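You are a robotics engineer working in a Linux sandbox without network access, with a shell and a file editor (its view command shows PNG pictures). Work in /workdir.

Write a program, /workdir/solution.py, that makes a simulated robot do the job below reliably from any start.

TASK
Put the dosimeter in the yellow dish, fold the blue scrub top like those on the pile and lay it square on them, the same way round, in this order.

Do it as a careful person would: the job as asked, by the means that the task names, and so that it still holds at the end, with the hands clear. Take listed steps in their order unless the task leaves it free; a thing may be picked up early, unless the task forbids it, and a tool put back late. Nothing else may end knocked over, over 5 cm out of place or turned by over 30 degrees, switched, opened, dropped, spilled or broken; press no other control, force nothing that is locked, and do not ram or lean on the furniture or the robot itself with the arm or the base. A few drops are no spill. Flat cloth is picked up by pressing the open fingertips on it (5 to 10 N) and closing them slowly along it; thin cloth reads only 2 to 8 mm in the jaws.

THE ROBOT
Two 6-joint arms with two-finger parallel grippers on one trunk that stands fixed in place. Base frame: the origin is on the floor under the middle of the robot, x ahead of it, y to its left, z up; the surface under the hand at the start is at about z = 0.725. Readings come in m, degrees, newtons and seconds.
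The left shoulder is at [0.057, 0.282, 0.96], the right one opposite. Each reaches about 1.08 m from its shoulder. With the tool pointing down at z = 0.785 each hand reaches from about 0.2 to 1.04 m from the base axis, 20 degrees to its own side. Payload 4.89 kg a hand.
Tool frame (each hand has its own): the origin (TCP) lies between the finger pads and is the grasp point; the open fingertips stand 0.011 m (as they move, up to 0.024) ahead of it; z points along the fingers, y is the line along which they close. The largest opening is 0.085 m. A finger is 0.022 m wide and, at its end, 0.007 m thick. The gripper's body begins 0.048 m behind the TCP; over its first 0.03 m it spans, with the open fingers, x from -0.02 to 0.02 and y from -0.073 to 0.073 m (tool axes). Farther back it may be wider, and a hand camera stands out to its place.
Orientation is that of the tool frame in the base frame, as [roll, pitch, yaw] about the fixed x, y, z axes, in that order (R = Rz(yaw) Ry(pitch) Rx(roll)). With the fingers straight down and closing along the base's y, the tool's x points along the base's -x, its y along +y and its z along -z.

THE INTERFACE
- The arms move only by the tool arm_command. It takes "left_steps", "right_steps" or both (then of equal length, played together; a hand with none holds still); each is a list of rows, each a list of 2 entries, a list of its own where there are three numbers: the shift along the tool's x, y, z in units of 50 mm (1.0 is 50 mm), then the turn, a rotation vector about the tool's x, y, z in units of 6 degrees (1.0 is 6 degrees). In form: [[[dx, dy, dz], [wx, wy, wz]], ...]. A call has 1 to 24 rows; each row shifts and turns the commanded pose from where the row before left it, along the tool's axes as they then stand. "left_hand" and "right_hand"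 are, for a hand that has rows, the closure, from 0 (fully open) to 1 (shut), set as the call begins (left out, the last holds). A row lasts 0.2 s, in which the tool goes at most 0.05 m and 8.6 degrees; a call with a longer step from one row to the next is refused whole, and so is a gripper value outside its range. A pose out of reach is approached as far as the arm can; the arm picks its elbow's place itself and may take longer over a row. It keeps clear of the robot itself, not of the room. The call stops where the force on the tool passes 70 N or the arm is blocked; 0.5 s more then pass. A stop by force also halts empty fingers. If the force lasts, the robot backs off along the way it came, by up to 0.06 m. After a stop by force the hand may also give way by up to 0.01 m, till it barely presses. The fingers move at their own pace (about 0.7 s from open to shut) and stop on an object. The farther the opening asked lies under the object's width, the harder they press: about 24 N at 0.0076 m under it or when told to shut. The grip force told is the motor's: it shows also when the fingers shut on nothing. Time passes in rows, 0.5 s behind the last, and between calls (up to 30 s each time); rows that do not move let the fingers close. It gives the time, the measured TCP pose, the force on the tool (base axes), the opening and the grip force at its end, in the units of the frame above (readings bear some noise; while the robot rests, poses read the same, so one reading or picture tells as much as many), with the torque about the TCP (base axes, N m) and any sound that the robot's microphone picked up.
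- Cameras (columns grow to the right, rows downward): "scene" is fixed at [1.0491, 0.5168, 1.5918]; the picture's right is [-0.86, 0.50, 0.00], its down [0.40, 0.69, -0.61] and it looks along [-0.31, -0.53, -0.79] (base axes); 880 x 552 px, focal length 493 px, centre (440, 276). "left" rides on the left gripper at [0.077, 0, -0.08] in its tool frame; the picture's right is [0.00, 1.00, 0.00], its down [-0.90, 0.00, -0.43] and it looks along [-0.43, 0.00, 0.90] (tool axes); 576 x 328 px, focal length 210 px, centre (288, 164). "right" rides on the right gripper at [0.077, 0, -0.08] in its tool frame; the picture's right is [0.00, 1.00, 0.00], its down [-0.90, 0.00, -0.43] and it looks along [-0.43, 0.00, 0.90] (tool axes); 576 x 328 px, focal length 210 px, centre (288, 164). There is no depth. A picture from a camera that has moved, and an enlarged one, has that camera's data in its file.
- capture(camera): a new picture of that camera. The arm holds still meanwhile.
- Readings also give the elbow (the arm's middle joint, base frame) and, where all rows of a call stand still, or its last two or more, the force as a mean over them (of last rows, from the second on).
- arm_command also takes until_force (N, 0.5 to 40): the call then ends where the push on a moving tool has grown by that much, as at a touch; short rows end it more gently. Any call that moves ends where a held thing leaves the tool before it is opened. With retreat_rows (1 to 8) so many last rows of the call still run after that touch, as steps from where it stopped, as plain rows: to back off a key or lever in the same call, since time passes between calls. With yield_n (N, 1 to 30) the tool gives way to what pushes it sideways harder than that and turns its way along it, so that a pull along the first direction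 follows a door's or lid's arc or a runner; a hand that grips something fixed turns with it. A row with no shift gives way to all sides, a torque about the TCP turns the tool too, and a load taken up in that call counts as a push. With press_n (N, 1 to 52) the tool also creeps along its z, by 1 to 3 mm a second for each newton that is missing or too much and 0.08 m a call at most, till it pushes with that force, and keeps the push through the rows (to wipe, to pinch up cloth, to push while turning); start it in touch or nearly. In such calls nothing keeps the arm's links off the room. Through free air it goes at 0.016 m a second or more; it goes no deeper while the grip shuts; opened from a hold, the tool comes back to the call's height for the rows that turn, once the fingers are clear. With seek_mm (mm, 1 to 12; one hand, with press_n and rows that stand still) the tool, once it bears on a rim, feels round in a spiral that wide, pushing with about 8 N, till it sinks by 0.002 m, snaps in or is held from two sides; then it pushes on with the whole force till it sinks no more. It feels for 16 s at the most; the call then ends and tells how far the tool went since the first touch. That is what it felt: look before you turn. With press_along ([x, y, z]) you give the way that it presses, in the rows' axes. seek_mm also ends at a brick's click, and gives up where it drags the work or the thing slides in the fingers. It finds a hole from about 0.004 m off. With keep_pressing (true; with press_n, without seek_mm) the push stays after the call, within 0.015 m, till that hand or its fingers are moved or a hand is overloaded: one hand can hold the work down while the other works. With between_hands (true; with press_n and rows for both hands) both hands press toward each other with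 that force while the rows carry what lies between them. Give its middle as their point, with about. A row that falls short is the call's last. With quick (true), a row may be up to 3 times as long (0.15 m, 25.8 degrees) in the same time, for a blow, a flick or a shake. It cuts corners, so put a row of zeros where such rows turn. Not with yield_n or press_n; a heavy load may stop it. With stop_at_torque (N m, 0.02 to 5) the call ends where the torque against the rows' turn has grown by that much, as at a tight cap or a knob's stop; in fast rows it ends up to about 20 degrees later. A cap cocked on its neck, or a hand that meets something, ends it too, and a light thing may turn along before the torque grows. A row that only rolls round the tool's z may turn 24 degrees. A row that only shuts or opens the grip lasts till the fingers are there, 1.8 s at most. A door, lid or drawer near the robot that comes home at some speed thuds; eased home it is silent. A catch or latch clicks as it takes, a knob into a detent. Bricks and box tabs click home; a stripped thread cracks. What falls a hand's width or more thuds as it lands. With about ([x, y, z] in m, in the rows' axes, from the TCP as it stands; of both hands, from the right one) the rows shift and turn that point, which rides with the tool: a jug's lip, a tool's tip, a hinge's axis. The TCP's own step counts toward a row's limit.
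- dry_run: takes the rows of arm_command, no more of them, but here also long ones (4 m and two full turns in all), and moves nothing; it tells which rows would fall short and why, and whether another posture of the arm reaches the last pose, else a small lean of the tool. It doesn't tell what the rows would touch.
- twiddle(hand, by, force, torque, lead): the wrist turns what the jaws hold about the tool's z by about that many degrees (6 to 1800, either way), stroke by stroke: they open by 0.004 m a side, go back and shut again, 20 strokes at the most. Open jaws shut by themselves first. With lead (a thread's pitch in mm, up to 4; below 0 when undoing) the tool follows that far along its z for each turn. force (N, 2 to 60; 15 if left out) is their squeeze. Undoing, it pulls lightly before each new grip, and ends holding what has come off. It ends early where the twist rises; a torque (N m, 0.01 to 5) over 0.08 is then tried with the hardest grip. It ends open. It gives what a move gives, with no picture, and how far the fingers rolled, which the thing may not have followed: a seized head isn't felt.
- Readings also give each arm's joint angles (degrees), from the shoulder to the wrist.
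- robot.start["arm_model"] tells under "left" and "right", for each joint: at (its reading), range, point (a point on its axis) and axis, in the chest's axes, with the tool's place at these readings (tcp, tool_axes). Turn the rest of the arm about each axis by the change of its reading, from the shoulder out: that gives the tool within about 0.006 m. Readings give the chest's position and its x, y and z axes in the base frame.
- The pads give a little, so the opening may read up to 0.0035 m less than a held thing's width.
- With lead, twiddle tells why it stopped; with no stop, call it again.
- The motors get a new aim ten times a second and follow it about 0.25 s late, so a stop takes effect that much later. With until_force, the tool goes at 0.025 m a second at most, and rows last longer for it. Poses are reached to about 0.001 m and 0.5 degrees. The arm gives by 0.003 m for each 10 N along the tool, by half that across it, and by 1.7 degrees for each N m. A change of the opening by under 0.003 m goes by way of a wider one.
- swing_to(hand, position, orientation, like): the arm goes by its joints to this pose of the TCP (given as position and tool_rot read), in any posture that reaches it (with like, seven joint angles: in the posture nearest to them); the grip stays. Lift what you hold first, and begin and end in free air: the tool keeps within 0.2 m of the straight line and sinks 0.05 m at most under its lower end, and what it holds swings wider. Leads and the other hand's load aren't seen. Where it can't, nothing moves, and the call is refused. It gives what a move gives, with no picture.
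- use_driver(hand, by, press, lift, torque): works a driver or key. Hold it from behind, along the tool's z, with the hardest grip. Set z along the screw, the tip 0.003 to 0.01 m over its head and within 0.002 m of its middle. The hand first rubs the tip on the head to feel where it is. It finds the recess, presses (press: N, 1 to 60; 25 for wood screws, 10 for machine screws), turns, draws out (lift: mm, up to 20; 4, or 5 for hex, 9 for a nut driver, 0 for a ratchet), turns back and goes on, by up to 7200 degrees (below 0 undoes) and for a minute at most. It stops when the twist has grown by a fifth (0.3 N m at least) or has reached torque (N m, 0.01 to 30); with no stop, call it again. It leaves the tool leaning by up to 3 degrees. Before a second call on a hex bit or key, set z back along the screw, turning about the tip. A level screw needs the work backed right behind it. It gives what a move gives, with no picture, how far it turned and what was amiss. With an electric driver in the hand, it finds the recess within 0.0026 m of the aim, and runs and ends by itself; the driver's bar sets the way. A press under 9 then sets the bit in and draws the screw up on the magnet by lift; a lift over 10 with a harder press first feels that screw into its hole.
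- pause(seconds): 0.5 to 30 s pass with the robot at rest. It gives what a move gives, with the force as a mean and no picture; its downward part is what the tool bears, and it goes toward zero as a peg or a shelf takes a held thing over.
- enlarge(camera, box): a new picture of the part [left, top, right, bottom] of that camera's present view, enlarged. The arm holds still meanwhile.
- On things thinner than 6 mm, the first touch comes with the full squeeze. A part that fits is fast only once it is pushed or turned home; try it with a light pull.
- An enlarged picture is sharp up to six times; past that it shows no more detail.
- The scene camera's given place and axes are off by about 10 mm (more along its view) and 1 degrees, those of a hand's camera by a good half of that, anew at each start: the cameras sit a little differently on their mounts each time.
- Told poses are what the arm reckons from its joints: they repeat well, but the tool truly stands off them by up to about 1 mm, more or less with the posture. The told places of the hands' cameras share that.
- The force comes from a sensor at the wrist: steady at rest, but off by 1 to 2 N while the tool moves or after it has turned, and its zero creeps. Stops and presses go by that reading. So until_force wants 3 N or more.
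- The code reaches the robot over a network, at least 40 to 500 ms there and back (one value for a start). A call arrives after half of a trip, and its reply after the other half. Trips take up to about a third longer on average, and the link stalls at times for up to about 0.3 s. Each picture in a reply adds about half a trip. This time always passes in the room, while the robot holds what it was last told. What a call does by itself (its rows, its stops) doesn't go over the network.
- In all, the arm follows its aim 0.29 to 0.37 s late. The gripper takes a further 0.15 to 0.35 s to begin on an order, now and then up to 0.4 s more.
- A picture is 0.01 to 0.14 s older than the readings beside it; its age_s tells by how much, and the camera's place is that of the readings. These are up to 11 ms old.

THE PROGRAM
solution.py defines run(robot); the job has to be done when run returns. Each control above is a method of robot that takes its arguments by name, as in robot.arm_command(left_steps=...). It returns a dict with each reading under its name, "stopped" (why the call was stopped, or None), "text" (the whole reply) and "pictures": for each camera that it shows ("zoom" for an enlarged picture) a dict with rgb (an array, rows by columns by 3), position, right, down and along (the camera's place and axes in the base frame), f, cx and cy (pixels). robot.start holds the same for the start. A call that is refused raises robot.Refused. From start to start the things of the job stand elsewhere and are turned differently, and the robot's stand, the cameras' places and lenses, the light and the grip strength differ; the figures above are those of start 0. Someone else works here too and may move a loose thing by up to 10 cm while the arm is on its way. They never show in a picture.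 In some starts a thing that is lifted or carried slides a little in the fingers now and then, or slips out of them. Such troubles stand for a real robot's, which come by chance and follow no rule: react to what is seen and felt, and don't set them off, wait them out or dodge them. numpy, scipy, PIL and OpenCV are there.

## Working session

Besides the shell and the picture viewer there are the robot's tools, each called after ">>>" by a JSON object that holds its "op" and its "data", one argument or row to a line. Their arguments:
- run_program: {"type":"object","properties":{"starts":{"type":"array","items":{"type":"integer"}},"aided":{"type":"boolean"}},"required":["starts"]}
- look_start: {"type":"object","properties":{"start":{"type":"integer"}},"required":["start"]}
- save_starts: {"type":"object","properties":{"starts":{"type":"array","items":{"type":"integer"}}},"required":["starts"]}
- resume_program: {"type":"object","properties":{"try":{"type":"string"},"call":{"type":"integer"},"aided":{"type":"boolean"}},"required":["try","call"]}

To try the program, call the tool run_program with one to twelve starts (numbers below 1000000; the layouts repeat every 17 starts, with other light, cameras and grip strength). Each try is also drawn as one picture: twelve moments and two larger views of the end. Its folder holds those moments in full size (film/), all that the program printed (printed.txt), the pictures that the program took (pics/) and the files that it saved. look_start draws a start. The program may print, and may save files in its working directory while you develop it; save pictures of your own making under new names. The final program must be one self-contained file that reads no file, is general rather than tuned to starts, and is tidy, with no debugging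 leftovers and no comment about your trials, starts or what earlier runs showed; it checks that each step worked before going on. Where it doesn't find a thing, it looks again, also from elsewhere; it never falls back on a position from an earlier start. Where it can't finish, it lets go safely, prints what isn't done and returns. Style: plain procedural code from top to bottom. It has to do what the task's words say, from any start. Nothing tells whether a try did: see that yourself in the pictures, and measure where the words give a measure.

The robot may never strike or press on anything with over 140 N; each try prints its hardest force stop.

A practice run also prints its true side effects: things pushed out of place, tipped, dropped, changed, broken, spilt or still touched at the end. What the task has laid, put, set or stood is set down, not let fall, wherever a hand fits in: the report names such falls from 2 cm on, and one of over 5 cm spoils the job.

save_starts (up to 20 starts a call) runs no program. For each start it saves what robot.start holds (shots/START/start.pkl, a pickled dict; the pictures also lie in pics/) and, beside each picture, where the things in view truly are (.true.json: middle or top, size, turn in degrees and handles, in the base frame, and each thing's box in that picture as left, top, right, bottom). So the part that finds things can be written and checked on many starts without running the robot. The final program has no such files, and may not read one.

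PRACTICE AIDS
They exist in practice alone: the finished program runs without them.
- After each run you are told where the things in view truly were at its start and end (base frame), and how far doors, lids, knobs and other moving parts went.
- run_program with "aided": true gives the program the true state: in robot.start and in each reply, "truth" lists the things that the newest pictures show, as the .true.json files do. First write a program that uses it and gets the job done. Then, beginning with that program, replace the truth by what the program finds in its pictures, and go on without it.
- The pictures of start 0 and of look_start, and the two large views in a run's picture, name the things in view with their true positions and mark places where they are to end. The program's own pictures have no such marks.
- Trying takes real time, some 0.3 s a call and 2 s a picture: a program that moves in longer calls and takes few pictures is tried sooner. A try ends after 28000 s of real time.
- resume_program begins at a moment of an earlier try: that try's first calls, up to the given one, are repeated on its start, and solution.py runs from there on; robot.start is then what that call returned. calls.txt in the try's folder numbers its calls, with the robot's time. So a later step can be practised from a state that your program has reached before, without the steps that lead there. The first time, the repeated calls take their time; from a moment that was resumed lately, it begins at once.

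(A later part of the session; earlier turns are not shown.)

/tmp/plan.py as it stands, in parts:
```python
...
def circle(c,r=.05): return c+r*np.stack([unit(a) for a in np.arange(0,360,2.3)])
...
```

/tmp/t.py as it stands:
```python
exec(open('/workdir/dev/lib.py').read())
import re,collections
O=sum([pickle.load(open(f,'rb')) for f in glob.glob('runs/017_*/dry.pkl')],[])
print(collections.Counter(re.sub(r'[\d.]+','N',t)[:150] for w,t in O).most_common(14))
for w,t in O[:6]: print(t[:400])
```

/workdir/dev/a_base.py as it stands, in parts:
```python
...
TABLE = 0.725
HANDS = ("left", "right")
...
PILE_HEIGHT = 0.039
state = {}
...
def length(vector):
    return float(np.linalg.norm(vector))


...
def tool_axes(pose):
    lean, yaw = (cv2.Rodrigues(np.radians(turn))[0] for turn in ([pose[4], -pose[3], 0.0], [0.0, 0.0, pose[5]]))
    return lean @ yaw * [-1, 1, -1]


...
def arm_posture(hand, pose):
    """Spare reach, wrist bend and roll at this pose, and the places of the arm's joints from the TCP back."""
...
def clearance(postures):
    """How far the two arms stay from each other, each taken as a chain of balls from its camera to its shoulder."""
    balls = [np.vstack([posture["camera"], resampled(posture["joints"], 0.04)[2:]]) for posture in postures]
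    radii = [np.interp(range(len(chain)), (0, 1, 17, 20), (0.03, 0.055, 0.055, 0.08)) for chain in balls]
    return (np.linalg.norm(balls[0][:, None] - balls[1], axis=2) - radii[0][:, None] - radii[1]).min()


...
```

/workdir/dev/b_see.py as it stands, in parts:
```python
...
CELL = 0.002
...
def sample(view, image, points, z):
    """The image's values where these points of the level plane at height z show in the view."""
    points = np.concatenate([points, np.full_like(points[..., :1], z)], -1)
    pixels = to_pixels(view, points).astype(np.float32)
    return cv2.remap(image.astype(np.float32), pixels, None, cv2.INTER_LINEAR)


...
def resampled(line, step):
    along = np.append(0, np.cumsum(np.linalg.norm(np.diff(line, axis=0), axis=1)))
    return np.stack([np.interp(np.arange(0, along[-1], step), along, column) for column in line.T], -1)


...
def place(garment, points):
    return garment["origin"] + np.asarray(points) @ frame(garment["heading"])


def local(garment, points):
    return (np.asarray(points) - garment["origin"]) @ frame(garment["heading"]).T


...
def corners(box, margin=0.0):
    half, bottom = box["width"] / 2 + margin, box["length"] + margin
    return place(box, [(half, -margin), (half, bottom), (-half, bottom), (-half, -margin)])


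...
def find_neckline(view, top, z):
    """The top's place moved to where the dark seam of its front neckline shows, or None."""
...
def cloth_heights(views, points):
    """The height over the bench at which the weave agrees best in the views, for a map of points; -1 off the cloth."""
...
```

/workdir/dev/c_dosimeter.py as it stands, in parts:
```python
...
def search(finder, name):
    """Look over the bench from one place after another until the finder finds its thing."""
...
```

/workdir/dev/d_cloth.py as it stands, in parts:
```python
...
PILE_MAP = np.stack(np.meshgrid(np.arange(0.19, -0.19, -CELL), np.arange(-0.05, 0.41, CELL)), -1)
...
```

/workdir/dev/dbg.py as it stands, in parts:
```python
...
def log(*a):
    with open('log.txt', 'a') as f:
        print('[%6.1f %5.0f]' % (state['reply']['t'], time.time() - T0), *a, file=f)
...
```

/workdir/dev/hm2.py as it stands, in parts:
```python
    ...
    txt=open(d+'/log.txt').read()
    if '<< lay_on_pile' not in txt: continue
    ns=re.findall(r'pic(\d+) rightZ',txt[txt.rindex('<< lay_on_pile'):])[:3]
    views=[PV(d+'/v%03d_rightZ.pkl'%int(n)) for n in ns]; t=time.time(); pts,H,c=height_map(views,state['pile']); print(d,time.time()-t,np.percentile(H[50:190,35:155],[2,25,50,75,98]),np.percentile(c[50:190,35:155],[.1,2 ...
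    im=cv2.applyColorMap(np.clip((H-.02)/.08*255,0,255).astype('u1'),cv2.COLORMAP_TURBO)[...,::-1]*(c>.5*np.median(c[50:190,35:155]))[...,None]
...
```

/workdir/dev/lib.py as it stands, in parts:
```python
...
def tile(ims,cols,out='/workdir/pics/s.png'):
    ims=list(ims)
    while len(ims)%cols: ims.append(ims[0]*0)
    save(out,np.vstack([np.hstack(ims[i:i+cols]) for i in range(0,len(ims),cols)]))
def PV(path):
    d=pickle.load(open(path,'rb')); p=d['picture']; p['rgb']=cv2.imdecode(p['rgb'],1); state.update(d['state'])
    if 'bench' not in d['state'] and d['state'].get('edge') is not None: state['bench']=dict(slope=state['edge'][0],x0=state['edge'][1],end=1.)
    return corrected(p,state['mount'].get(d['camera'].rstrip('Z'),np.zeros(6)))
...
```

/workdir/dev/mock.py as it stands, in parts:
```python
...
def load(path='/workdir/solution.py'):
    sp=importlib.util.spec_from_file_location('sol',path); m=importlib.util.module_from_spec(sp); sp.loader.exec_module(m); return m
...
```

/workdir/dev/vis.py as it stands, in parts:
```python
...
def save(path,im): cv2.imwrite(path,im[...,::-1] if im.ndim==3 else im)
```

```bash
cd /workdir; cat >> /tmp/t.py <<'EOF'
np.set_printoptions(precision=2,suppress=True,linewidth=200)
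def parts(P):
    seg=[[np.linspace(p['joints'][k],p['joints'][k+1],12) for k in range(6)]+[p['camera'][None]] for p in P]
    names='tool link off fore elb upper cam'.split()
    D=sorted((np.linalg.norm(a[:,None]-b,axis=2).min(),names[k]+'-'+names[l]) for k,a in enumerate(seg[0]) for l,b in enumerate(seg[1]))
    return ' '.join('%s %.3f'%(n,x) for x,n in D[:3])
R=[]
for w,t in O:
    m=re.search(r'(\w+) hand would fall short: row (\d+).*short by ([\d.]+) m and ([\d.]+)',t)
    if m and int(m[2])>3:
        k=int(m[2])-4; P=[arm_posture(h,w[i,k]) for i,h in enumerate(HANDS)]
        R.append((clearance(P),m[1],k,m[3],m[4],str(w[0,k]),str(w[1,k]),parts(P)))
    elif m: R.append((-1,m[1],m[2]))
print(len([r for r in R if r[0]==-1]),len(R))
for r in sorted(R,reverse=True)[:110:4]: print('%.3f'%r[0],*r[1:])
EOF
python3 /tmp/t.py | tail -n +8
```

```text
0 168
0.043 left 7 0.003 0.0 [  0.73  -0.19   1.2   31.28 -34.41   2.4 ] [  1.01  -0.24   1.19  48.23   7.92 163.69] tool-link 0.111 tool-off 0.111 cam-link 0.185
0.036 left 8 0.003 0.0 [   0.96    0.19    1.14   35.04   -7.63 -135.32] [  0.68   0.17   1.16  14.68  25.18 -41.59] link-tool 0.131 off-tool 0.131 link-cam 0.151
0.030 left 9 0.003 0.0 [ 0.68 -0.15  1.09 23.88 -7.75 31.69] [  0.96  -0.17   1.09  35.79   7.48 174.22] tool-link 0.128 tool-off 0.128 cam-link 0.172
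0.029 left 9 0.003 0.0 [  0.67  -0.13   1.34  26.06 -26.88  16.22] [  0.94  -0.15   1.32  47.28  16.06 146.21] tool-link 0.106 tool-off 0.106 cam-link 0.159
0.023 right 10 0.003 0.0 [  0.91   0.25   1.31  40.95  -0.53 -74.51] [  0.68   0.3    1.28  47.99  50.08 -34.69] link-tool 0.129 off-tool 0.129 fore-cam 0.142
0.018 right 11 0.003 0.0 [  0.71  -0.22   1.14  13.85 -25.87  10.92] [  0.91  -0.2    1.13  25.02  15.7  139.72] tool-link 0.115 tool-off 0.115 cam-link 0.158
0.017 left 11 0.003 0.0 [ 0.61 -0.01  1.23 14.61 -3.02  5.91] [  0.88   0.     1.21  32.79  14.8  170.99] tool-link 0.115 tool-off 0.115 cam-link 0.173
0.017 left 11 0.003 0.0 [  0.77  -0.17   0.81  -7.06 -46.48  -8.67] [  1.01  -0.19   0.81  31.27  -6.63 128.2 ] tool-link 0.117 tool-off 0.117 cam-link 0.159
0.017 left 11 0.003 0.0 [  0.67   0.03   1.3   17.56 -16.78  17.59] [  0.93   0.02   1.31  71.74  27.37 184.28] tool-link 0.095 tool-off 0.098 tool-tool 0.117
0.017 left 11 0.003 0.0 [  0.74   0.     1.32  22.55 -13.72  21.62] [  0.96  -0.     1.3   70.57  29.88 163.71] tool-tool 0.097 tool-link 0.099 tool-off 0.121
0.017 left 11 0.003 0.0 [   0.9     0.3     1.16   25.81    4.76 -139.29] [  0.65   0.29   1.17  14.91  32.54 -50.92] link-tool 0.118 off-tool 0.118 fore-cam 0.128
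0.014 right 11 0.003 0.0 [  0.61   0.04   0.79   7.6  -49.71  12.78] [  0.9    0.03   0.8   37.27 -26.76 167.81] tool-link 0.110 tool-off 0.110 link-link 0.170
0.011 left 12 0.003 0.0 [  0.68  -0.35   0.96  18.93 -23.23 -20.94] [  0.87  -0.36   0.91   9.13  -5.43 160.23] tool-link 0.115 tool-off 0.115 link-link 0.156
0.011 right 12 0.003 0.0 [   0.94    0.04    0.75   26.6     2.77 -181.83] [  0.7    0.05   0.76  28.83  -1.13 -27.09] link-tool 0.114 off-tool 0.114 link-link 0.171
0.010 left 12 0.003 0.0 [ 0.69  0.07  1.3  13.44 -2.05 17.13] [  0.91   0.1    1.3   54.82  37.58 162.79] tool-link 0.112 tool-off 0.113 tool-tool 0.120
0.010 left 12 0.003 0.0 [ 0.7   0.08  1.3   9.67 -3.7  -4.74] [  0.92   0.1    1.32  71.17  44.4  153.81] tool-tool 0.106 tool-link 0.111 tool-off 0.126
0.005 left 15 0.003 0.0 [  0.69  -0.32   1.09  23.72 -30.56  21.76] [  0.97  -0.27   1.05  23.86  -9.96 167.15] cam-fore 0.104 tool-fore 0.116 tool-off 0.140
0.004 right 13 0.003 0.0 [  0.72  -0.09   0.83   7.4  -26.1  128.07] [  0.93  -0.06   0.8   11.     9.11 127.69] cam-link 0.082 cam-off 0.082 tool-link 0.139
0.003 right 13 0.003 0.0 [  0.72   0.     1.28   9.37 -16.61 -15.87] [  0.97   0.03   1.29  65.8   33.37 135.57] tool-link 0.086 tool-off 0.088 tool-tool 0.109
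0.002 left 15 0.003 0.0 [   0.89    0.08    0.87   11.81   -0.39 -174.66] [ 0.69  0.11  0.89 15.78  8.98  5.8 ] link-tool 0.104 off-tool 0.104 link-link 0.125
-0.001 left 14 0.003 0.0 [ 0.71 -0.1   0.92 11.07 -7.97 44.32] [  0.93  -0.08   0.9   20.02   9.15 157.75] tool-link 0.095 tool-off 0.095 link-link 0.126
-0.002 left 14 0.003 0.0 [  0.77  -0.23   0.82   7.1  -24.9   -7.53] [  0.98  -0.22   0.8   14.91  -2.62 136.81] tool-link 0.097 tool-off 0.097 link-link 0.121
-0.002 right 14 0.003 0.0 [  0.71  -0.19   1.02  11.19 -10.59  29.55] [  0.92  -0.18   1.    15.52   2.33 171.74] tool-link 0.098 tool-off 0.098 link-link 0.120
-0.002 right 14 0.003 0.0 [   0.9     0.2     1.02   10.7    -0.16 -146.48] [ 0.69  0.24  1.06  6.51 26.26 -2.29] link-tool 0.098 off-tool 0.098 link-link 0.125
-0.002 left 14 0.003 0.0 [   0.89    0.15    1.16   23.48   -4.28 -158.29] [ 0.67  0.18  1.18 21.49 21.4  -5.3 ] link-tool 0.097 off-tool 0.097 link-link 0.149
-0.002 left 14 0.003 0.0 [   0.9     0.15    1.05   15.45  -12.2  -161.83] [ 0.68  0.16  1.04  2.92  3.39 18.07] link-tool 0.094 off-tool 0.094 link-link 0.100
-0.002 left 14 0.003 0.0 [  0.68  -0.23   1.08  12.16 -10.79 -19.94] [  0.89  -0.23   1.08  16.13  -5.04 143.  ] tool-link 0.100 tool-off 0.100 link-link 0.111
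-0.002 left 14 0.003 0.0 [  0.67  -0.16   0.83   4.53 -31.3   12.73] [  0.91  -0.12   0.83  16.36 -20.53 154.99] tool-link 0.099 tool-off 0.099 link-link 0.104
```

```bash
cd /workdir; cat > /tmp/t.py <<'EOF'
exec(open('/workdir/dev/lib.py').read())
import re
np.set_printoptions(precision=3,suppress=True,linewidth=200)
O=sum([pickle.load(open(f,'rb')) for f in glob.glob('runs/017_*/dry.pkl')],[])
hit,free=[],[]
for w,t in O:
    m=re.search(r'(\w+) hand would fall short: row (\d+)',t)
    k=int(m[2])-4 if m else -1
    (hit if m else free).append([dict(arm_posture(h,w[i,k]),pose=w[i,k]) for i,h in enumerate(HANDS)])
def clr(P,e,r,rc):
    B=[np.vstack([p['joints'][2]+e*10*(p['joints'][2]-p['joints'][1]),p['camera'],resampled(p['joints'],.04)[2:]]) for p in P]
    Rr=[np.interp(range(len(c)),(0,1,2,18,21),(r,rc,.055,.055,.08)) for c in B]
    return (np.linalg.norm(B[0][:,None]-B[1],axis=2)-Rr[0][:,None]-Rr[1]).min()
for e,r,rc in ((0,0,.03),(0,.055,.03),(0,.07,.03),(.02,.055,.03),(.04,.055,.03),(.06,.04,.03),(.03,.055,.05)):
    print(e,r,rc,np.percentile([clr(P,e,r,rc) for P in hit],[5,25,50,75,95,100]),np.percentile([clr(P,e,r,rc) for P in free[:400]],[5,50,95]))
hit.sort(key=lambda P:-clr(P,0,.055,.03))
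for P in hit[:12]:
    a,b=min((P,P[::-1]),key=lambda q:length(q[1]['joints'][2]-q[0]['joints'][:2].mean(0)))
    A=tool_axes(a['pose']); print('%.3f'%clr(P,0,.055,.03),'housing in tool',(b['joints'][2]-a['pose'][:3])@A,'dir',(b['joints'][2]-b['joints'][1])@A*10,'tcp',(b['pose'][:3]-a['pose'][:3])@A)
EOF
python3 /tmp/t.py
```

```text
0 0 0.03 [-0.024 -0.003 -0.002  0.016  0.03   0.043] [-0.03  -0.028 -0.015]
0 0.055 0.03 [-0.03  -0.014 -0.011  0.008  0.021  0.032] [-0.041 -0.033 -0.017]
0 0.07 0.03 [-0.041 -0.028 -0.022 -0.004  0.017  0.021] [-0.056 -0.047 -0.02 ]
0.02 0.055 0.03 [-0.033 -0.029 -0.023  0.003  0.017  0.028] [-0.055 -0.036 -0.018]
0.04 0.055 0.03 [-0.049 -0.041 -0.031 -0.004  0.017  0.028] [-0.071 -0.034 -0.019]
0.06 0.04 0.03 [-0.05  -0.037 -0.025  0.005  0.017  0.034] [-0.071 -0.029 -0.018]
0.03 0.055 0.05 [-0.042 -0.036 -0.03  -0.002  0.017  0.028] [-0.063 -0.039 -0.02 ]
0.032 housing in tool [-0.052 -0.098  0.01 ] dir [0.924 0.325 0.203] tcp [-0.231  0.004  0.171]
0.028 housing in tool [ 0.007 -0.08   0.038] dir [0.795 0.338 0.504] tcp [-0.219  0.002  0.141]
0.027 housing in tool [-0.017 -0.094  0.019] dir [0.941 0.244 0.233] tcp [-0.193  0.033  0.166]
0.023 housing in tool [-0.01  -0.105  0.001] dir [0.82  0.448 0.358] tcp [-0.225 -0.044  0.137]
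0.023 housing in tool [-0.013 -0.13  -0.055] dir [0.785 0.57  0.244] tcp [-0.216 -0.095  0.107]
0.023 housing in tool [ 0.018  0.127 -0.044] dir [ 0.635 -0.769  0.073] tcp [-0.182  0.107  0.124]
0.022 housing in tool [-0.023 -0.127 -0.054] dir [0.858 0.472 0.203] tcp [-0.198 -0.105  0.139]
0.022 housing in tool [ 0.004  0.131 -0.068] dir [ 0.607 -0.717  0.342] tcp [-0.2    0.173  0.09 ]
0.021 housing in tool [ 0.008  0.13  -0.065] dir [ 0.593 -0.789 -0.158] tcp [-0.199  0.072  0.086]
0.021 housing in tool [0.046 0.015 0.129] dir [-0.18  -0.106  0.978] tcp [ 0.19  -0.181  0.032]
0.020 housing in tool [-0.063 -0.107 -0.039] dir [0.901 0.073 0.429] tcp [-0.246  0.029  0.09 ]
0.020 housing in tool [-0.01   0.129 -0.071] dir [ 0.71  -0.703 -0.04 ] tcp [-0.208  0.062  0.087]
```

```bash
cd /workdir; cat dev/tops.py | head -30; python3 dev/tops.py 5,0,70 runs/015_start28 runs/015_start31
```

```text
"""tops.py cols[,skip[,percent]] rundir...: all views from above with the pinches that follow"""
exec(open('/workdir/dev/lib.py').read())
import re,time
ims=[]; a=list(map(int,sys.argv[1].split(','))); cols,skip,pc=a+[0,0,100][len(a):]
for d in sys.argv[2:]:
    txt=open(d+'/log.txt').read(); ms=list(re.finditer(r'>> look_at_cloth.*?pic(\d+) (left|right)',txt,re.S))
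    for k,m in list(enumerate(ms))[skip:]:
        seg=txt[m.end():ms[k+1].start() if k+1<len(ms) else None]
        v=PV(d+'/v%03d_%s.pkl'%(int(m[1]),m[2])); im=top_image(v); t=d.split('/')[-1].replace('_start','.')+' #'+m[1]
        g=cv2.GaussianBlur(im.astype('f4'),(0,0),1.0); im=np.clip(g+1.5*(g-cv2.GaussianBlur(g,(0,0),4)),0,255).astype('u1')
        r=re.search(r"<< fit_top .*?'origin': array\(\[ *([-\d.]+) *, *([-\d.]+) *\]\), 'heading': ([-\d.]+).*?'score': ([-\d.]+)",seg)
        if r:
            top={'origin':np.array([float(r[1]),float(r[2])]),'heading':float(r[3])}; t+=' %s h%.0f'%(r[4],top['heading'])
            if float(r[4])>.5: draw_top(im,top)
        draw(im,corners(state['pile']),(0,255,0),True)
        tr=state['truth'].get('blue scrub top')
        if tr:
            for i,c in enumerate(tr['own_corners']+[tr['neck']]): cv2.circle(im,tuple(to_cells(c[:2])),3,[(255,0,0),(255,140,0),(255,255,0),(255,255,255),(255,0,255)][i],-1)
        for l in re.findall(r'call\d+ [^\n]*press_n',seg):
            for q in re.findall(r' ([lr]) \[([^\]]*)\].*? g([-\d.]+)',l):
                if float(q[2])<.02:
                    c=tuple(to_cells(tip_of(np.array(eval(q[1]),float))[:2])); cv2.drawMarker(im,c,(0,0,0),0,9); t+=' %s%.1f'%(q[0],1000*float(q[2]))
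        ims.append(cv2.resize(crop(im,pile_side()+.36,.48)[30:350].copy(),None,fx=pc/100,fy=pc/100,interpolation=cv2.INTER_AREA))
        cv2.putText(ims[-1],t,(3,12),0,.45,(200,0,0),1)
    while len(ims)%cols and len(sys.argv)>3 and cols<6: ims.append(ims[0]*0)
tile(ims,cols)
```

View /workdir/pics/s.png

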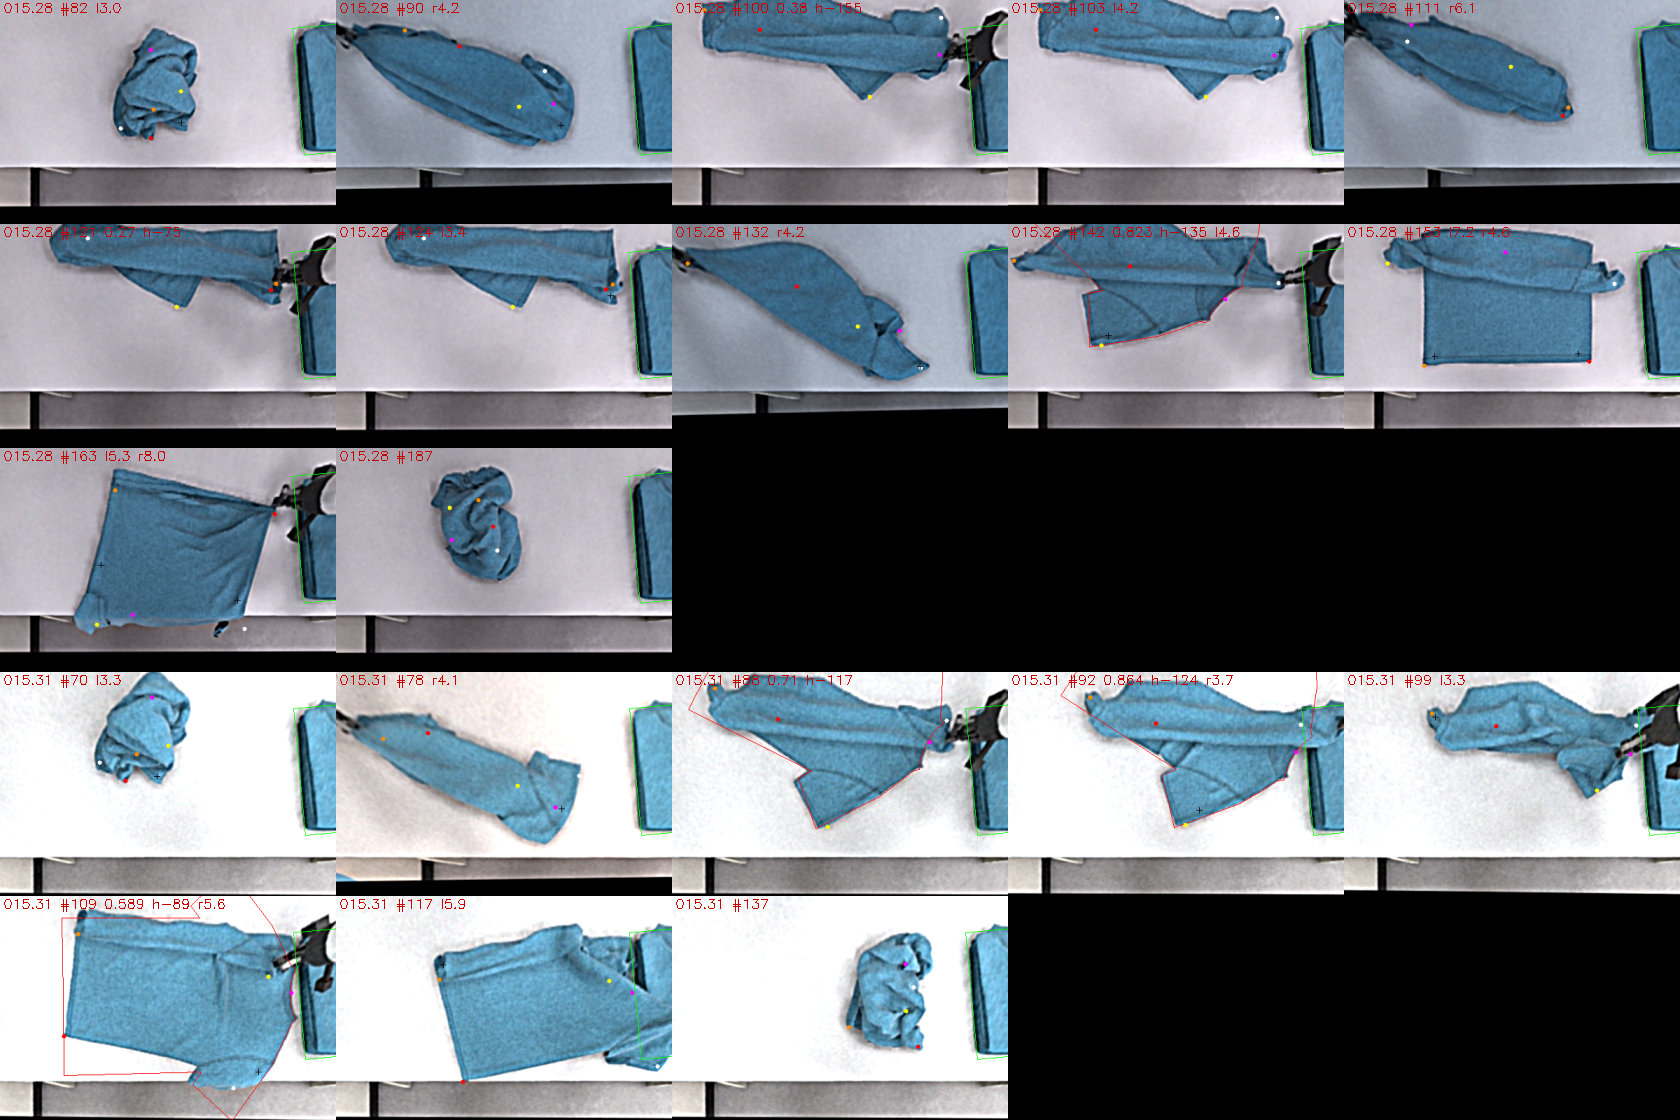

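```bash
cd /workdir; grep -A45 ">> spread_from_hem" runs/015_start28/log.txt | grep call | cut -c1-190; python3 - <<'EOF'
exec(open('/workdir/dev/lib.py').read())
fs=sorted(glob.glob('runs/015_start28/v*scene.pkl'))
print(fs)
a=PV(fs[-1])['rgb']; b=PV('runs/015_start28/v163_left.pkl')['rgb']
b=cv2.resize(b,None,fx=552/328,fy=552/328,interpolation=cv2.INTER_CUBIC)
save('/workdir/pics/s.png',np.hstack([a,b]))
EOF
```

```text
[ 317.6  2938] call157 13r 4.4s l [0.539, 0.462, 1.465, 12, 1, 0] F[-0.1, -0.9, -0.1] g0.0030 r [0.536, 0.056, 1.464, 21, 21, 0] F[0.3, 0.5, -0.6] g0.0042 {'quick': True} 
[ 320.5  2959] call158 24r 2.9s r [0.536, 0.01, 1.464, 21, 22, 0] F[-0.7, 2.4, -0.6] g0.0019 {'until_force': 3} STOP stopped in row 10 (right hand): the force on the tool changed by as much 
[ 327.2  3010] call159 24r 6.7s l [0.902, 0.471, 0.794, 3, 0, -10] F[-1.0, -2.0, -0.4] g0.0030 r [0.82, 0.045, 0.795, 4, 2, -11] F[-0.6, 1.3, 0.5] g0.0019  
[ 329.1  3026] call160 5r 1.9s l [1.047, 0.442, 0.762, 24, 0, -11] F[-0.1, -1.7, 1.3] g0.0030 r [0.964, 0.012, 0.761, 27, 13, -11] F[-0.4, 1.3, 0.8] g0.0019  
[ 332.3  3043] call161 9r 3.2s l [1.011, 0.442, 0.898, 24, 0, -11] F[1.1, -0.5, 0.9] g0.0353  
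[ 334.2  3053] call162 6r 1.9s l [0.682, 0.375, 1.264, 9, 0, 0] F[0.0, 0.1, 0.3] g0.0851 {'quick': True} 
[ 336.3  3064] call164 6r 2.1s l [0.768, 0.501, 0.876, -1, 0, 76] F[-5.4, 3.3, 1.0] g0.0353 {'quick': True} 
[ 338.3  3076] call165 6r 2.0s l [0.803, 0.505, 0.75, 0, 0, 76] F[-6.7, 3.4, 9.1] g0.0357  
[ 344.2  3120] call166 2r 5.9s l [0.804, 0.504, 0.752, 0, 0, 76] F[-7.6, 2.8, 7.8] g0.0053 {'press_n': 7} 
[ 348.0  3151] call167 9r 3.8s r [0.929, -0.005, 0.895, 27, 13, -11] F[0.1, 0.1, 0.2] g0.0350  
[ 350.4  3171] call168 8r 2.4s r [0.68, 0.092, 0.876, 0, 0, 76] F[0.1, -2.1, -3.9] g0.0350 {'quick': True} 
[ 352.3  3187] call169 6r 1.9s r [0.704, 0.112, 0.75, 0, 0, 76] F[-1.6, -3.0, 4.5] g0.0353  
[ 358.3  3238] call170 2r 6.0s r [0.704, 0.113, 0.751, 0, 0, 76] F[-0.3, -1.9, 6.3] g0.0080 {'press_n': 7} 
[ 359.7  3253] call171 10r 1.4s l [0.804, 0.507, 0.842, -1, 0, 76] F[-2.6, 4.8, -5.8] g0.0027 r [0.707, 0.111, 0.841, -1, 0, 76] F[4.1, -1.7, -10.0] g0.0000 {'quick': True} STOP stopped in r
[ 365.7  3290] call173 18r 6.0s r [0.413, -0.421, 1.084, 1, 1, 0] F[-0.2, -0.3, -0.5] g0.0608  
[ 371.4  3338] call174 24r 5.7s l [0.847, 0.391, 1.297, 24, -1, 76] F[-4.6, 2.1, 0.5] g0.0027  
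[ 374.6  3370] call175 12r 3.2s l [1.017, 0.39, 0.788, 12, 0, 76] F[-4.9, 2.1, 2.6] g0.0027  
[ 377.8  3397] call176 9r 3.2s l [0.991, 0.391, 0.926, 12, 0, 76] F[-4.9, 2.3, 1.3] g0.0350  
[ 380.1  3402] call177 8r 2.3s l [0.42, 0.42, 1.086, 0, 0, 0] F[-1.2, 0.0, 0.2] g0.0851 r [0.807, -0.213, 1.158, 0, 2, 0] F[-0.1, -0.7, -0.9] g0.0851 {'quick': True} 
['runs/015_start28/v172_scene.pkl']
```

View /workdir/pics/s.png

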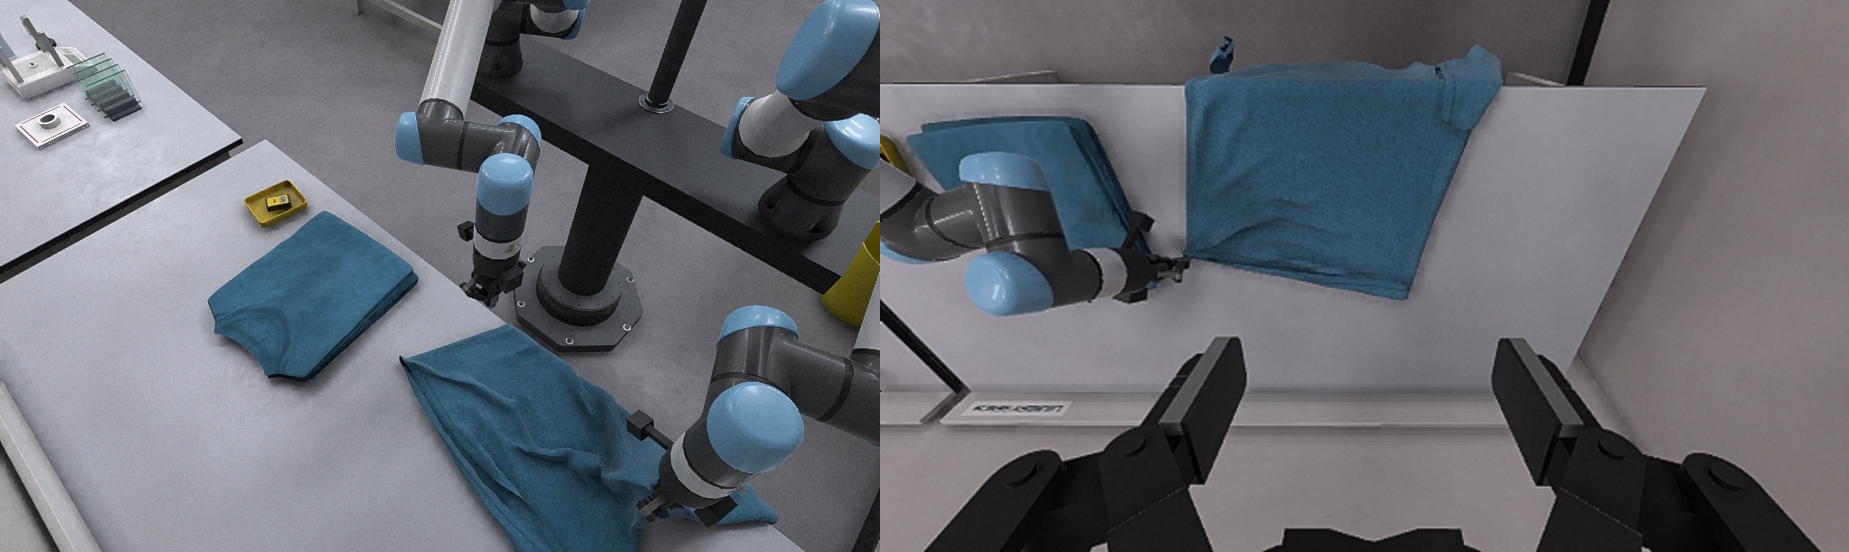

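```bash
cd /workdir; cat > dev/gaps.py <<'EOF'
import re,sys,glob
for d in sys.argv[1:]:
    g={}; out=[]; fn=''
    for l in open(d+'/log.txt'):
        m=re.search(r'>> (open_out|draw_out|hang_before_bench|drag_over_edge|drag_flat|lay_on_pile|put_down|turn_over|spread_from_\w+|fold_in_two)',l)
        if m and m[1] in('draw_out','hang_before_bench','drag_over_edge','drag_flat'): sub=m[1][:4]; n=0
        elif m: fn={'open_out':'D','spread_from_sleeves':'S','spread_from_hem':'H','fold_in_two':'T','lay_on_pile':'L'}.get(m[1],m[1][:4]); sub=''; n=0
        if not fn or not re.search(r'\] call\d',l): continue
        n+=1
        for h,v in re.findall(r' ([lr]) \[.*? g([-\d.]+)',l):
            v=float(v)*1000
            if 'press_n' not in l and g.get(h,99)<15 and v<g[h]-1.5: out.append('%s.%s%d:%s%.1f>%.1f'%(fn,sub,n,h,g[h],v))
            g[h]=v
    print(d[5:],' '.join(out))
EOF
python3 dev/gaps.py runs/01[1-5]_*; grep -h -B3 "left the tool" runs/014_start19/log.txt runs/015_start31/log.txt | grep call | cut -c1-260
```

```text
011_start1 
011_start12 
011_start18 
011_start3 
011_start5 
011_start8 
012_start0 
012_start1 
012_start10 
012_start12 
012_start16 
012_start6 
013_start17 T.hang1:l6.8>4.1 T.hang1:r4.4>2.4
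013_start20 D.draw1:l4.5>2.9
013_start21 D.hang1:r5.6>3.3
013_start22 D.hang1:r6.1>3.4 S.hang1:l7.6>4.2 H.hang1:l4.9>2.7 T.hang1:l4.9>2.7 L.9:l5.3>3.4
013_start28 
013_start33 
014_start19 H.hang1:r7.0>0.0
014_start24 
014_start26 D.hang1:r5.9>3.5
014_start30 
014_start31 
014_start38 
015_start19 D.hang1:r4.8>3.2 T.hang1:l4.5>1.6
015_start24 S.drag1:r3.6>2.0
015_start26 D.hang1:r5.1>2.7 H.hang1:r5.9>2.7
015_start28 H.hang1:l7.2>3.0 H.hang2:r4.2>1.9 T.hang1:l5.3>2.7 T.hang1:r8.0>0.0
015_start30 
015_start31 turn.5:r5.6>3.3 turn.hang1:l5.9>0.0
[ 185.5  1082] call104 13r 1.7s l [0.648, 0.649, 0.878, 0, 0, -2] F[3.8, 3.1, -8.2] g0.0032 r [0.638, 0.245, 0.88, 1, 0, -2] F[3.8, 0.2, -5.0] g0.0000 {'quick': True} STOP stopped in row 5 (right hand): the held thing left the tool; the commanded pose is now t
[ 214.9  1690] call120 2r 6.0s l [0.943, 0.548, 0.756, 0, 0, -23] F[-1.2, 0.1, 6.7] g0.0059 {'press_n': 7} 
[ 216.5  1719] call121 16r 1.6s l [0.943, 0.55, 0.819, 0, 0, -23] F[-2.5, 0.7, -0.8] g0.0000 r [0.735, -0.064, 0.88, 0, 0, 59] F[-0.3, 0.6, -0.7] g0.0033 {'quick': True} STOP stopped in row 4 (left hand): the held thing left the tool; the commanded pose is now
```

```bash
cd /workdir; grep -A22 "^def pinch" runs/012_start0/solution.py; python3 - <<'EOF'
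import re,glob
for d in sorted(glob.glob('runs/01[1-5]_*')):
    L=[l for l in open(d+'/log.txt') if re.search(r'\] call\d',l)]; out=[]
    for i,l in enumerate(L):
        if 'press_n' in l and (i+1==len(L) or 'press_n' not in L[i+1]):
            dur=re.search(r'\d+r ([\d.]+)s',l)[1]
            for h,v in re.findall(r' ([lr]) \[.*? g([-\d.]+)',l):
                nx=[float(w)*1000 for m in L[i+1:i+12] for k,w in re.findall(r' ([lr]) \[.*? g([-\d.]+)',m) if k==h]
                out.append('%.1f>%.1f'%(float(v)*1000,nx[0] if nx else -1))
            out[-1]+='(%s)'%dur
    print(d[5:],' '.join(out))
EOF
```

```text
def pinch(spots, opening, turns=ANY_WAY, roll_to_come=0.0, level=TABLE, force=7, stages=1):
    """Press each named hand's fingertips on the cloth at its (place, closing direction) and close them."""
    level -= 0.012 * (opening / FULL_OPENING) ** 3
    grips = best_poses({hand: grip_choices(hand, point, level, closing, turns, roll_to_come)
                        for hand, (point, closing) in spots.items()})
    move({hand: above(hand, grip, 0.13) for hand, grip in grips.items()}, BRISK, {hand: opening for hand in grips})
    move({hand: [shifted(grip, dz=dz) for dz in (0.035, 0.014, 0.004, 0)] for hand, grip in grips.items()})
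    for width in np.linspace(opening, 0, stages + 1)[1:]:
        set_fingers({hand: width for hand in grips}, 2, press_n=force)
    state["holding"] |= set(grips)
    check_hold()


def let_go(*hands):
    """Open these hands, draw them back along their fingers and lift them."""
    ways = {}
    for hand in hands:
        back = shifted(pose_of(hand), *(-0.04 * tool_axes(pose_of(hand))[:, 2]))
        ways[hand] = [pose_of(hand)] * 4 + [(pose_of(hand) + back) / 2, back, above(hand, back, 0.1)]
    move(ways, opening={hand: ONE_LAYER for hand in hands})
    state["holding"] -= set(hands)


--
def pinch_test(top, uv, opening, force, stages):
    p = place(top, uv)
    try:
        pinch({'left': (p, top['heading'] + 90)}, opening, level=TABLE + 0.002, force=force, stages=stages)
        g = reading('left', 'finger_gap')
        move({'left': shifted(pose_of('left'), dz=0.05)})
        log('PINCHTEST', uv, opening, force, stages, g, reading('left', 'finger_gap'))
        raw_picture('left')
    except Trouble as e:
        log('PINCHTEST', uv, opening, force, stages, e)
    state['holding'] = set()
    move({'left': [pose_of('left')] * 4 + [shifted(pose_of('left'), dz=0.08)]}, opening={'left': 0.06})
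def job(robot):
    f = robot.start['pictures']['scene']['f']
    (across1, across2), (drag1, drag2), tests, final = VAR.get(f, VAR[0])
    log('variant', f, VAR.get(f))
    state['pile'] = search(find_pile, 'pile')
    dosimeter = calibrate('right', calibrate('left', None))
    put_dosimeter_in_dish(dosimeter)
    state['pile'] = find_pile(look_at_pile())
    state['edge'] = np.array([0, 0.6])
    state['cloth'] = True
    state['edge'] = find_bench_edge(view_from('left', make_pose([0.58, pile_side() + 0.42], TABLE + 0.5, 0, (3, 0))))
011_start1 3.9>3.6(6.3) 2.0>2.0(2.7) 5.3>2.8 5.6>3.1(6.3) 2.0>2.0 3.6>3.6(2.1) 3.6>3.1 3.9>3.9(4.0)
011_start12 6.4>2.0(6.0) 6.4>3.6(5.9) 3.6>-1.0 2.0>-1.0(6.0)
011_start18 3.6>3.6(2.0) 2.4>2.4(3.0) 3.6>3.2 2.4>2.4(3.4) 1.9>1.9 2.9>2.4(2.4) 2.4>2.4 6.7>6.5(4.2)
011_start3 3.6>3.6(1.8) 4.8>4.3(6.0) 4.0>3.6 4.3>2.9(6.0) 4.8>4.8 4.8>4.3(3.8) 2.9>2.9(2.0)
011_start5 3.2>3.2(1.7) 3.2>3.2(1.7) 3.2>3.2 2.8>2.8(1.7) 6.9>-1.0 0.0>-1.0(2.6)
011_start8 3.2>2.3(5.9) 4.3>4.3(6.1) 4.3>2.0 1.2>0.3(5.9)
012_start0 4.4>3.5(2.7) 3.3>3.3(2.7) 4.4>4.0(6.1) 6.4>5.9(4.1) 6.8>6.8(1.9) 5.9>5.3(2.7) 4.8>4.8 3.3>2.9(2.9) 9.7>8.8 9.2>8.4(2.8)
012_start1 2.5>2.0(6.3) 2.8>2.8(6.3) 0.0>-1.0 5.9>-1.0(2.1)
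012_start10 3.5>2.7(6.1) 2.7>2.7(6.1) 4.1>3.5(6.1) 4.1>3.5(2.7)
012_start12 4.0>2.8(6.0) 4.0>3.6(5.9)
012_start16 3.2>2.8(3.1) 6.0>5.6(6.3) 3.2>2.8(6.3) 5.2>4.8(6.2)
012_start6 4.1>2.9(5.9) 6.4>1.7(5.9) 3.5>3.2(2.4) 4.9>4.1(2.5)
013_start17 3.1>3.1(2.5) 3.1>3.1(5.9) 3.7>3.7(2.1) 4.1>4.1 3.7>3.1(6.0) 6.8>4.1(5.9) 4.4>2.4(5.9) 7.5>6.5 6.1>5.4(2.2)
013_start20 4.5>2.9(6.0) 2.9>2.9(2.2) 3.2>3.2(1.9) 3.8>3.8 2.9>2.9(6.0) 2.6>2.6(2.4) 3.5>3.5(2.4) 6.4>5.8 6.1>6.1(6.1)
013_start21 4.3>4.0(6.0) 5.6>3.3(5.9) 0.0>34.7 0.0>34.7(1.7)
013_start22 4.6>4.2(3.1) 6.1>3.4(6.2) 7.6>4.2(6.2) 4.9>2.7 3.4>3.4(6.2) 4.9>2.7(6.2) 4.6>4.2(3.0) 6.8>6.1 7.6>7.2(6.2)
013_start28 4.2>3.4(5.9) 4.9>4.2(5.9) 4.2>3.4(5.9) 4.2>4.2 2.3>2.3(3.6) 5.3>4.2(2.2) 2.7>2.7(3.5) 6.8>6.5 6.1>5.7(2.1)
013_start33 3.2>2.9(1.8) 2.5>2.5(2.5) 3.6>3.2(3.9) 3.2>2.9 2.5>2.5(3.2) 2.9>2.9(2.7) 4.0>3.6(6.1) 6.5>5.1 5.1>4.7(2.3)
014_start19 3.5>3.2(3.9) 3.8>3.5(6.1) 3.8>3.5(2.6) 3.5>3.2 7.0>0.0(6.0) 2.6>2.6(2.6) 3.2>3.2(1.7)
014_start24 4.3>3.6(3.2) 4.3>4.0(2.6) 3.6>3.2(2.1)
014_start26 4.9>3.5(6.3) 5.9>3.5(6.4) 4.1>4.1(3.1) 3.5>3.2 2.4>2.4(2.0) 5.1>4.9(6.3) 4.1>4.1(2.0) 7.6>7.3 6.7>6.5(6.3)
014_start30 4.3>3.6(5.9) 2.3>2.0(3.1) 3.6>3.6(5.9)
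014_start31 
014_start38 3.9>3.6(3.3) 2.8>2.8(5.9) 3.6>3.1(6.0) 3.1>3.1 3.6>3.6(2.9) 4.8>3.9(5.9) 3.9>3.6(5.9) 7.3>6.4 6.4>5.3(5.9)
015_start19 4.8>3.8(6.0) 4.8>3.2(6.1) 4.8>4.8(6.1) 3.2>3.2 3.2>2.9(1.9) 4.5>1.6(6.1) 2.9>2.9(1.9) 3.8>3.2 7.0>6.4(6.1)
015_start24 4.3>3.2(2.4) 4.0>3.6(6.3) 4.0>4.0(2.0) 5.2>4.9 3.2>3.2(6.2) 2.9>2.3(6.2) 3.6>3.6(2.6) 7.2>6.8 6.8>6.8(6.2)
015_start26 4.3>3.5(3.3) 5.1>2.7(6.3) 3.5>3.2(3.5) 3.5>3.2 5.9>2.7(6.4) 5.1>4.9(6.3) 4.1>4.1(1.8) 8.1>7.3 7.6>6.7(2.8)
015_start28 3.0>2.7(2.5) 4.2>4.2(1.8) 4.2>4.2(3.0) 6.1>4.9(5.9) 3.4>3.0(1.7) 4.2>3.4(2.3) 4.6>4.2(6.0) 7.2>3.0 4.6>4.2(6.0) 5.3>2.7(5.9) 8.0>0.0(6.0)
015_start30 4.3>4.0(2.3) 2.3>2.3(6.0) 4.0>3.6(6.0) 4.0>4.0 3.6>3.6(2.5) 5.2>4.9(5.9) 4.0>4.0(2.5) 6.5>5.9 7.6>6.8(2.5)
015_start31 3.3>3.0(2.4) 4.1>3.7(6.0) 3.7>3.7(6.0) 3.3>3.0(1.8) 5.6>3.3(6.0) 5.9>0.0(6.0)
```

```bash
cd /workdir; cat > dev/hm.py <<'EOF'
"""hm.py cols rundir...: every final check: picture from above and height map, with measures"""
exec(open('/workdir/dev/lib.py').read())
import re
np.set_printoptions(precision=1,suppress=True,linewidth=200)
def sharp(im):
    g=cv2.GaussianBlur(im.astype('f4'),(0,0),0.8); return np.clip(g+1.2*(g-cv2.GaussianBlur(g,(0,0),5)),0,255).astype('u1')
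ims=[]; K=1.5
for d in sys.argv[2:]:
  txt=open(d+'/log.txt').read()
  for m in re.finditer('<< lay_on_pile',txt):
    seg=txt[m.end():]; ns=re.findall(r'pic(\d+) rightZ',seg)[:3]
    views=[PV(d+'/v%03d_rightZ.pkl'%int(n)) for n in ns]; pile=state['pile']; H=cloth_heights(views,place(pile,PILE_MAP))
    res=re.search(r'TROUBLE (.*)|<< check_on_pile|\Z',seg)[0][-25:]
    im=cv2.applyColorMap(np.clip((H-.02)/.08*255,0,255).astype('u1'),cv2.COLORMAP_TURBO)[...,::-1]*(H>=0)[...,None]
    rgb=sample(views[0],views[0]['rgb'],place(pile,cv2.resize(PILE_MAP,None,fx=K,fy=K)),TABLE+.052); rgb=sharp(np.clip(rgb*205/np.percentile(rgb,85),0,255))
    px=lambda q:np.round(np.column_stack([.19-q[:,0],q[:,1]+.05])*500*K).astype('i4')
    on=H>PILE_HEIGHT+.003; on[:70]=H[:70]>=0; A,Dn=PILE_MAP[...,0],PILE_MAP[...,1]; w=pile['width']/2; t=''
    try:
        rows=[55,120,185]; neck=find_neckline(views[0],pile,TABLE+.055)
        t='L%s R%s near%s neck%s top%.1f'%(np.array([A[r][on[r]].max()-w for r in rows])*100,np.array([-A[r][on[r]].min()-w for r in rows])*100,np.array([Dn[:,c][on[:,c]].max()-pile['length'] for c in (45,95,145)])*100,neck and local(pile,neck['origin'])*100,100*np.percentile(H[60:195,35:155],99)-3.9)
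    except ValueError: pass
    tr=state.get('truth',{}).get('blue scrub top')
    if tr: q=local(pile,np.array(tr['corners'])[:,:2]); t+=' TRUE out%s z%.3f'%((np.abs(q[:,0])-w)*100,tr['top_z'])
    print(d[5:],t,res)
    for k,x in enumerate((rgb,cv2.resize(np.ascontiguousarray(im),None,fx=K,fy=K))):
        cv2.polylines(x,[px(local(pile,corners(pile)))],True,(255,255,255) if k else (0,255,0),1); cv2.putText(x,res if k else d[5:],(3,12),0,.45,(255,0,0),1); ims.append(x)
        if tr:
            for c in px(q): cv2.circle(x,tuple(c),2,(255,0,255),-1)
tile(ims,int(sys.argv[1]))
EOF
python3 dev/hm.py 4 runs/014_start38 runs/014_start26 runs/015_start26 runs/015_start19
```

```text
014_start38 L[ 0.4  0.4 -0.6] R[ 1.2  0.8 -1.4] near[-1.4 -1.  -1.6] neck[-0.1 -0.3] top4.5 TRUE out[ 1.2  0.6 -0.7 -1.6] z0.811 
014_start26 L[-0.5  0.3  0.1] R[ 1.7  1.9 -0.9] near[-1.1 -1.1 -1.9] neck[-0.9  0.5] top5.5 TRUE out[ 1.6  0.1 -1.1  1.6] z0.826 
015_start26 L[0.7 0.7 0.1] R[-0.5 -0.9 -1.7] near[-0.4 -0.4 -0.8] neck[-0.1 -0.5] top4.5 TRUE out[-1.3  1.  -1.  -3.1] z0.815 << check_on_pile
015_start19 L[-0.4 -0.2 -0.6] R[-0.6 -1.  -1.8] near[-0.8 -1.6 -3. ] neck[ 0.5 -1.5] top4.1 TRUE out[-2.6 -1.7  1.  -1.4] z0.805 << check_on_pile
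```

View /workdir/pics/s.png

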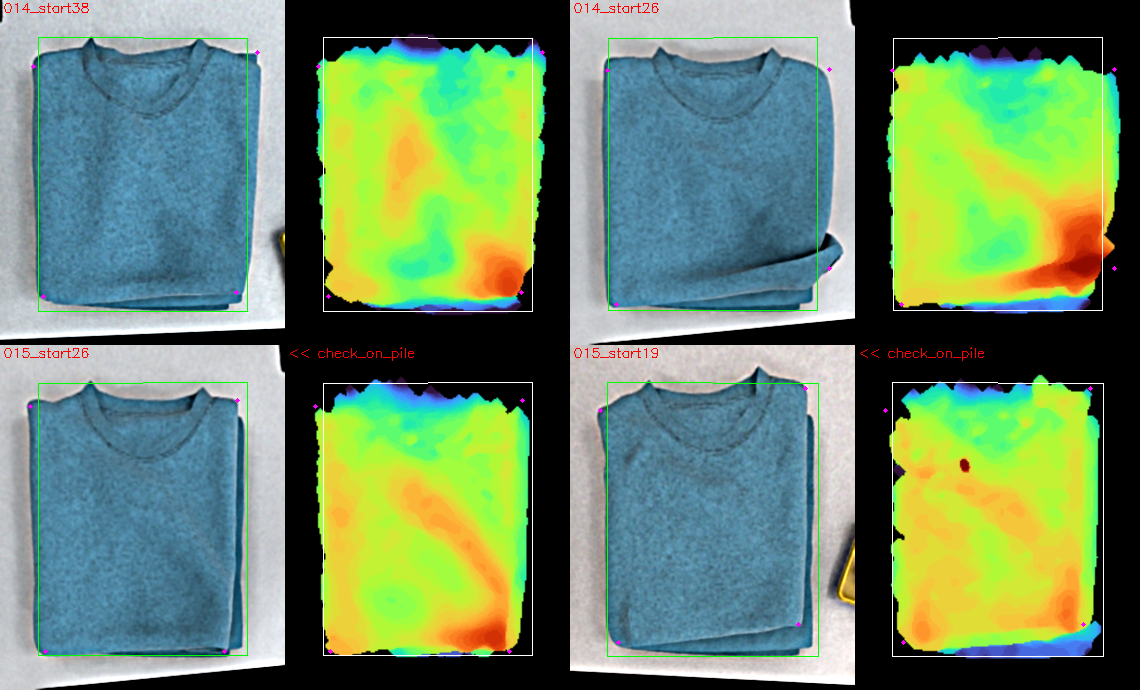

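```bash
cd /workdir; cat > /tmp/t.py <<'EOF'
exec(open('/workdir/dev/lib.py').read())
import re
np.set_printoptions(linewidth=250)
for d in ('runs/014_start38','runs/014_start26','runs/015_start26','runs/015_start19','runs/015_start28','runs/015_start24','runs/015_start31'):
    txt=open(d+'/log.txt').read(); k='<< lay_on_pile' if '<< lay_on_pile' in txt else '>> clear_pile'
    ns=re.findall(r'pic(\d+) rightZ',txt[txt.rindex(k):])[:3]
    views=[PV(d+'/v%03d_rightZ.pkl'%int(n)) for n in ns]; H=cloth_heights(views,place(state['pile'],PILE_MAP)); M=np.maximum(H*1000,0).round().astype(int)
    print(d,k,'\n row',M[110,20:46:2],M[110,95],M[110,144:172:2],'\n col',M[20:60:4,95],M[184:212:2,95], 'inside',(ndimage.distance_transform_edt(H>.046)*CELL).max().round(3))
EOF
python3 /tmp/t.py
```

```text
runs/014_start38 << lay_on_pile 
 row [ 0  0  0 64 64 64 64 64 66 66 66 64 64] 68 [58 58 58 58 58 60 62 62 64 64 62 62 58 56] 
 col [ 0  0 12 24 34 46 56 58 54 54] [54 58 60 60 60 60 56 52 48 44 26 26 26  0] inside 0.144
runs/014_start26 << lay_on_pile 
 row [ 0 50 54 56 60 62 64 66 66 66 62 62 62] 68 [62 62 60 62 64 64 64 64 64 64 64 64 64 62] 
 col [ 0  0  0  0 16 26 38 48 50 50] [68 72 72 72 72 72 70 66 62 42 30 26 24  0] inside 0.127
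runs/015_start26 << lay_on_pile 
 row [ 0  0 64 66 70 72 74 74 74 74 74 72 72] 74 [60 64 64 64 60 60 56 56 54  0  0  0  0  0] 
 col [ 0  0 14 24 36 40 46 52 52 54] [66 68 68 70 70 70 70 70 68 62 60 30  0  0] inside 0.138
runs/015_start19 << lay_on_pile 
 row [ 0  0  0 56 62 66 68 70 70 70 70 70 70] 72 [68 68 66 66 64 60 58 56 54  0  0  0  0  0] 
 col [ 0  0 10 38 46 52 54 56 54 54] [72 70 68 68 60 58 58 58 34 28 28 28 28  0] inside 0.132
runs/015_start28 >> clear_pile 
 row [ 0  0  0 20 20 30 36 36 36 36 36 40 42] 22 [34 32 32 32 32 32 32 38 38 38  0  0  0  0] 
 col [ 0  0  0  0 10 20 26 32 30 28] [26 26 28 28 30 30 30 30 30 28 28 30 30  0] inside 0.008
runs/015_start24 >> clear_pile 
 row [ 0  0  0 26 28 34 34 36 38 38 40 42 42] 30 [34 34 34 30 30 32 38 38 38 36 30  0  0  0] 
 col [ 0  0  0  0  8 20 26 30 26 28] [28 30 32 32 32 32 32 32 30 28 26 20  0  0] inside 0.004
runs/015_start31 >> clear_pile 
 row [ 0  0  0 24 24 30 30 30 30 34 36 40 40] 26 [38 38 38 34 36 36 42 42 42 36  0  0  0  0] 
 col [ 0  0  0  2 12 22 26 34 30 30] [30 30 28 30 30 30 30 30 30 24 22 22 22  0] inside 0.007
```

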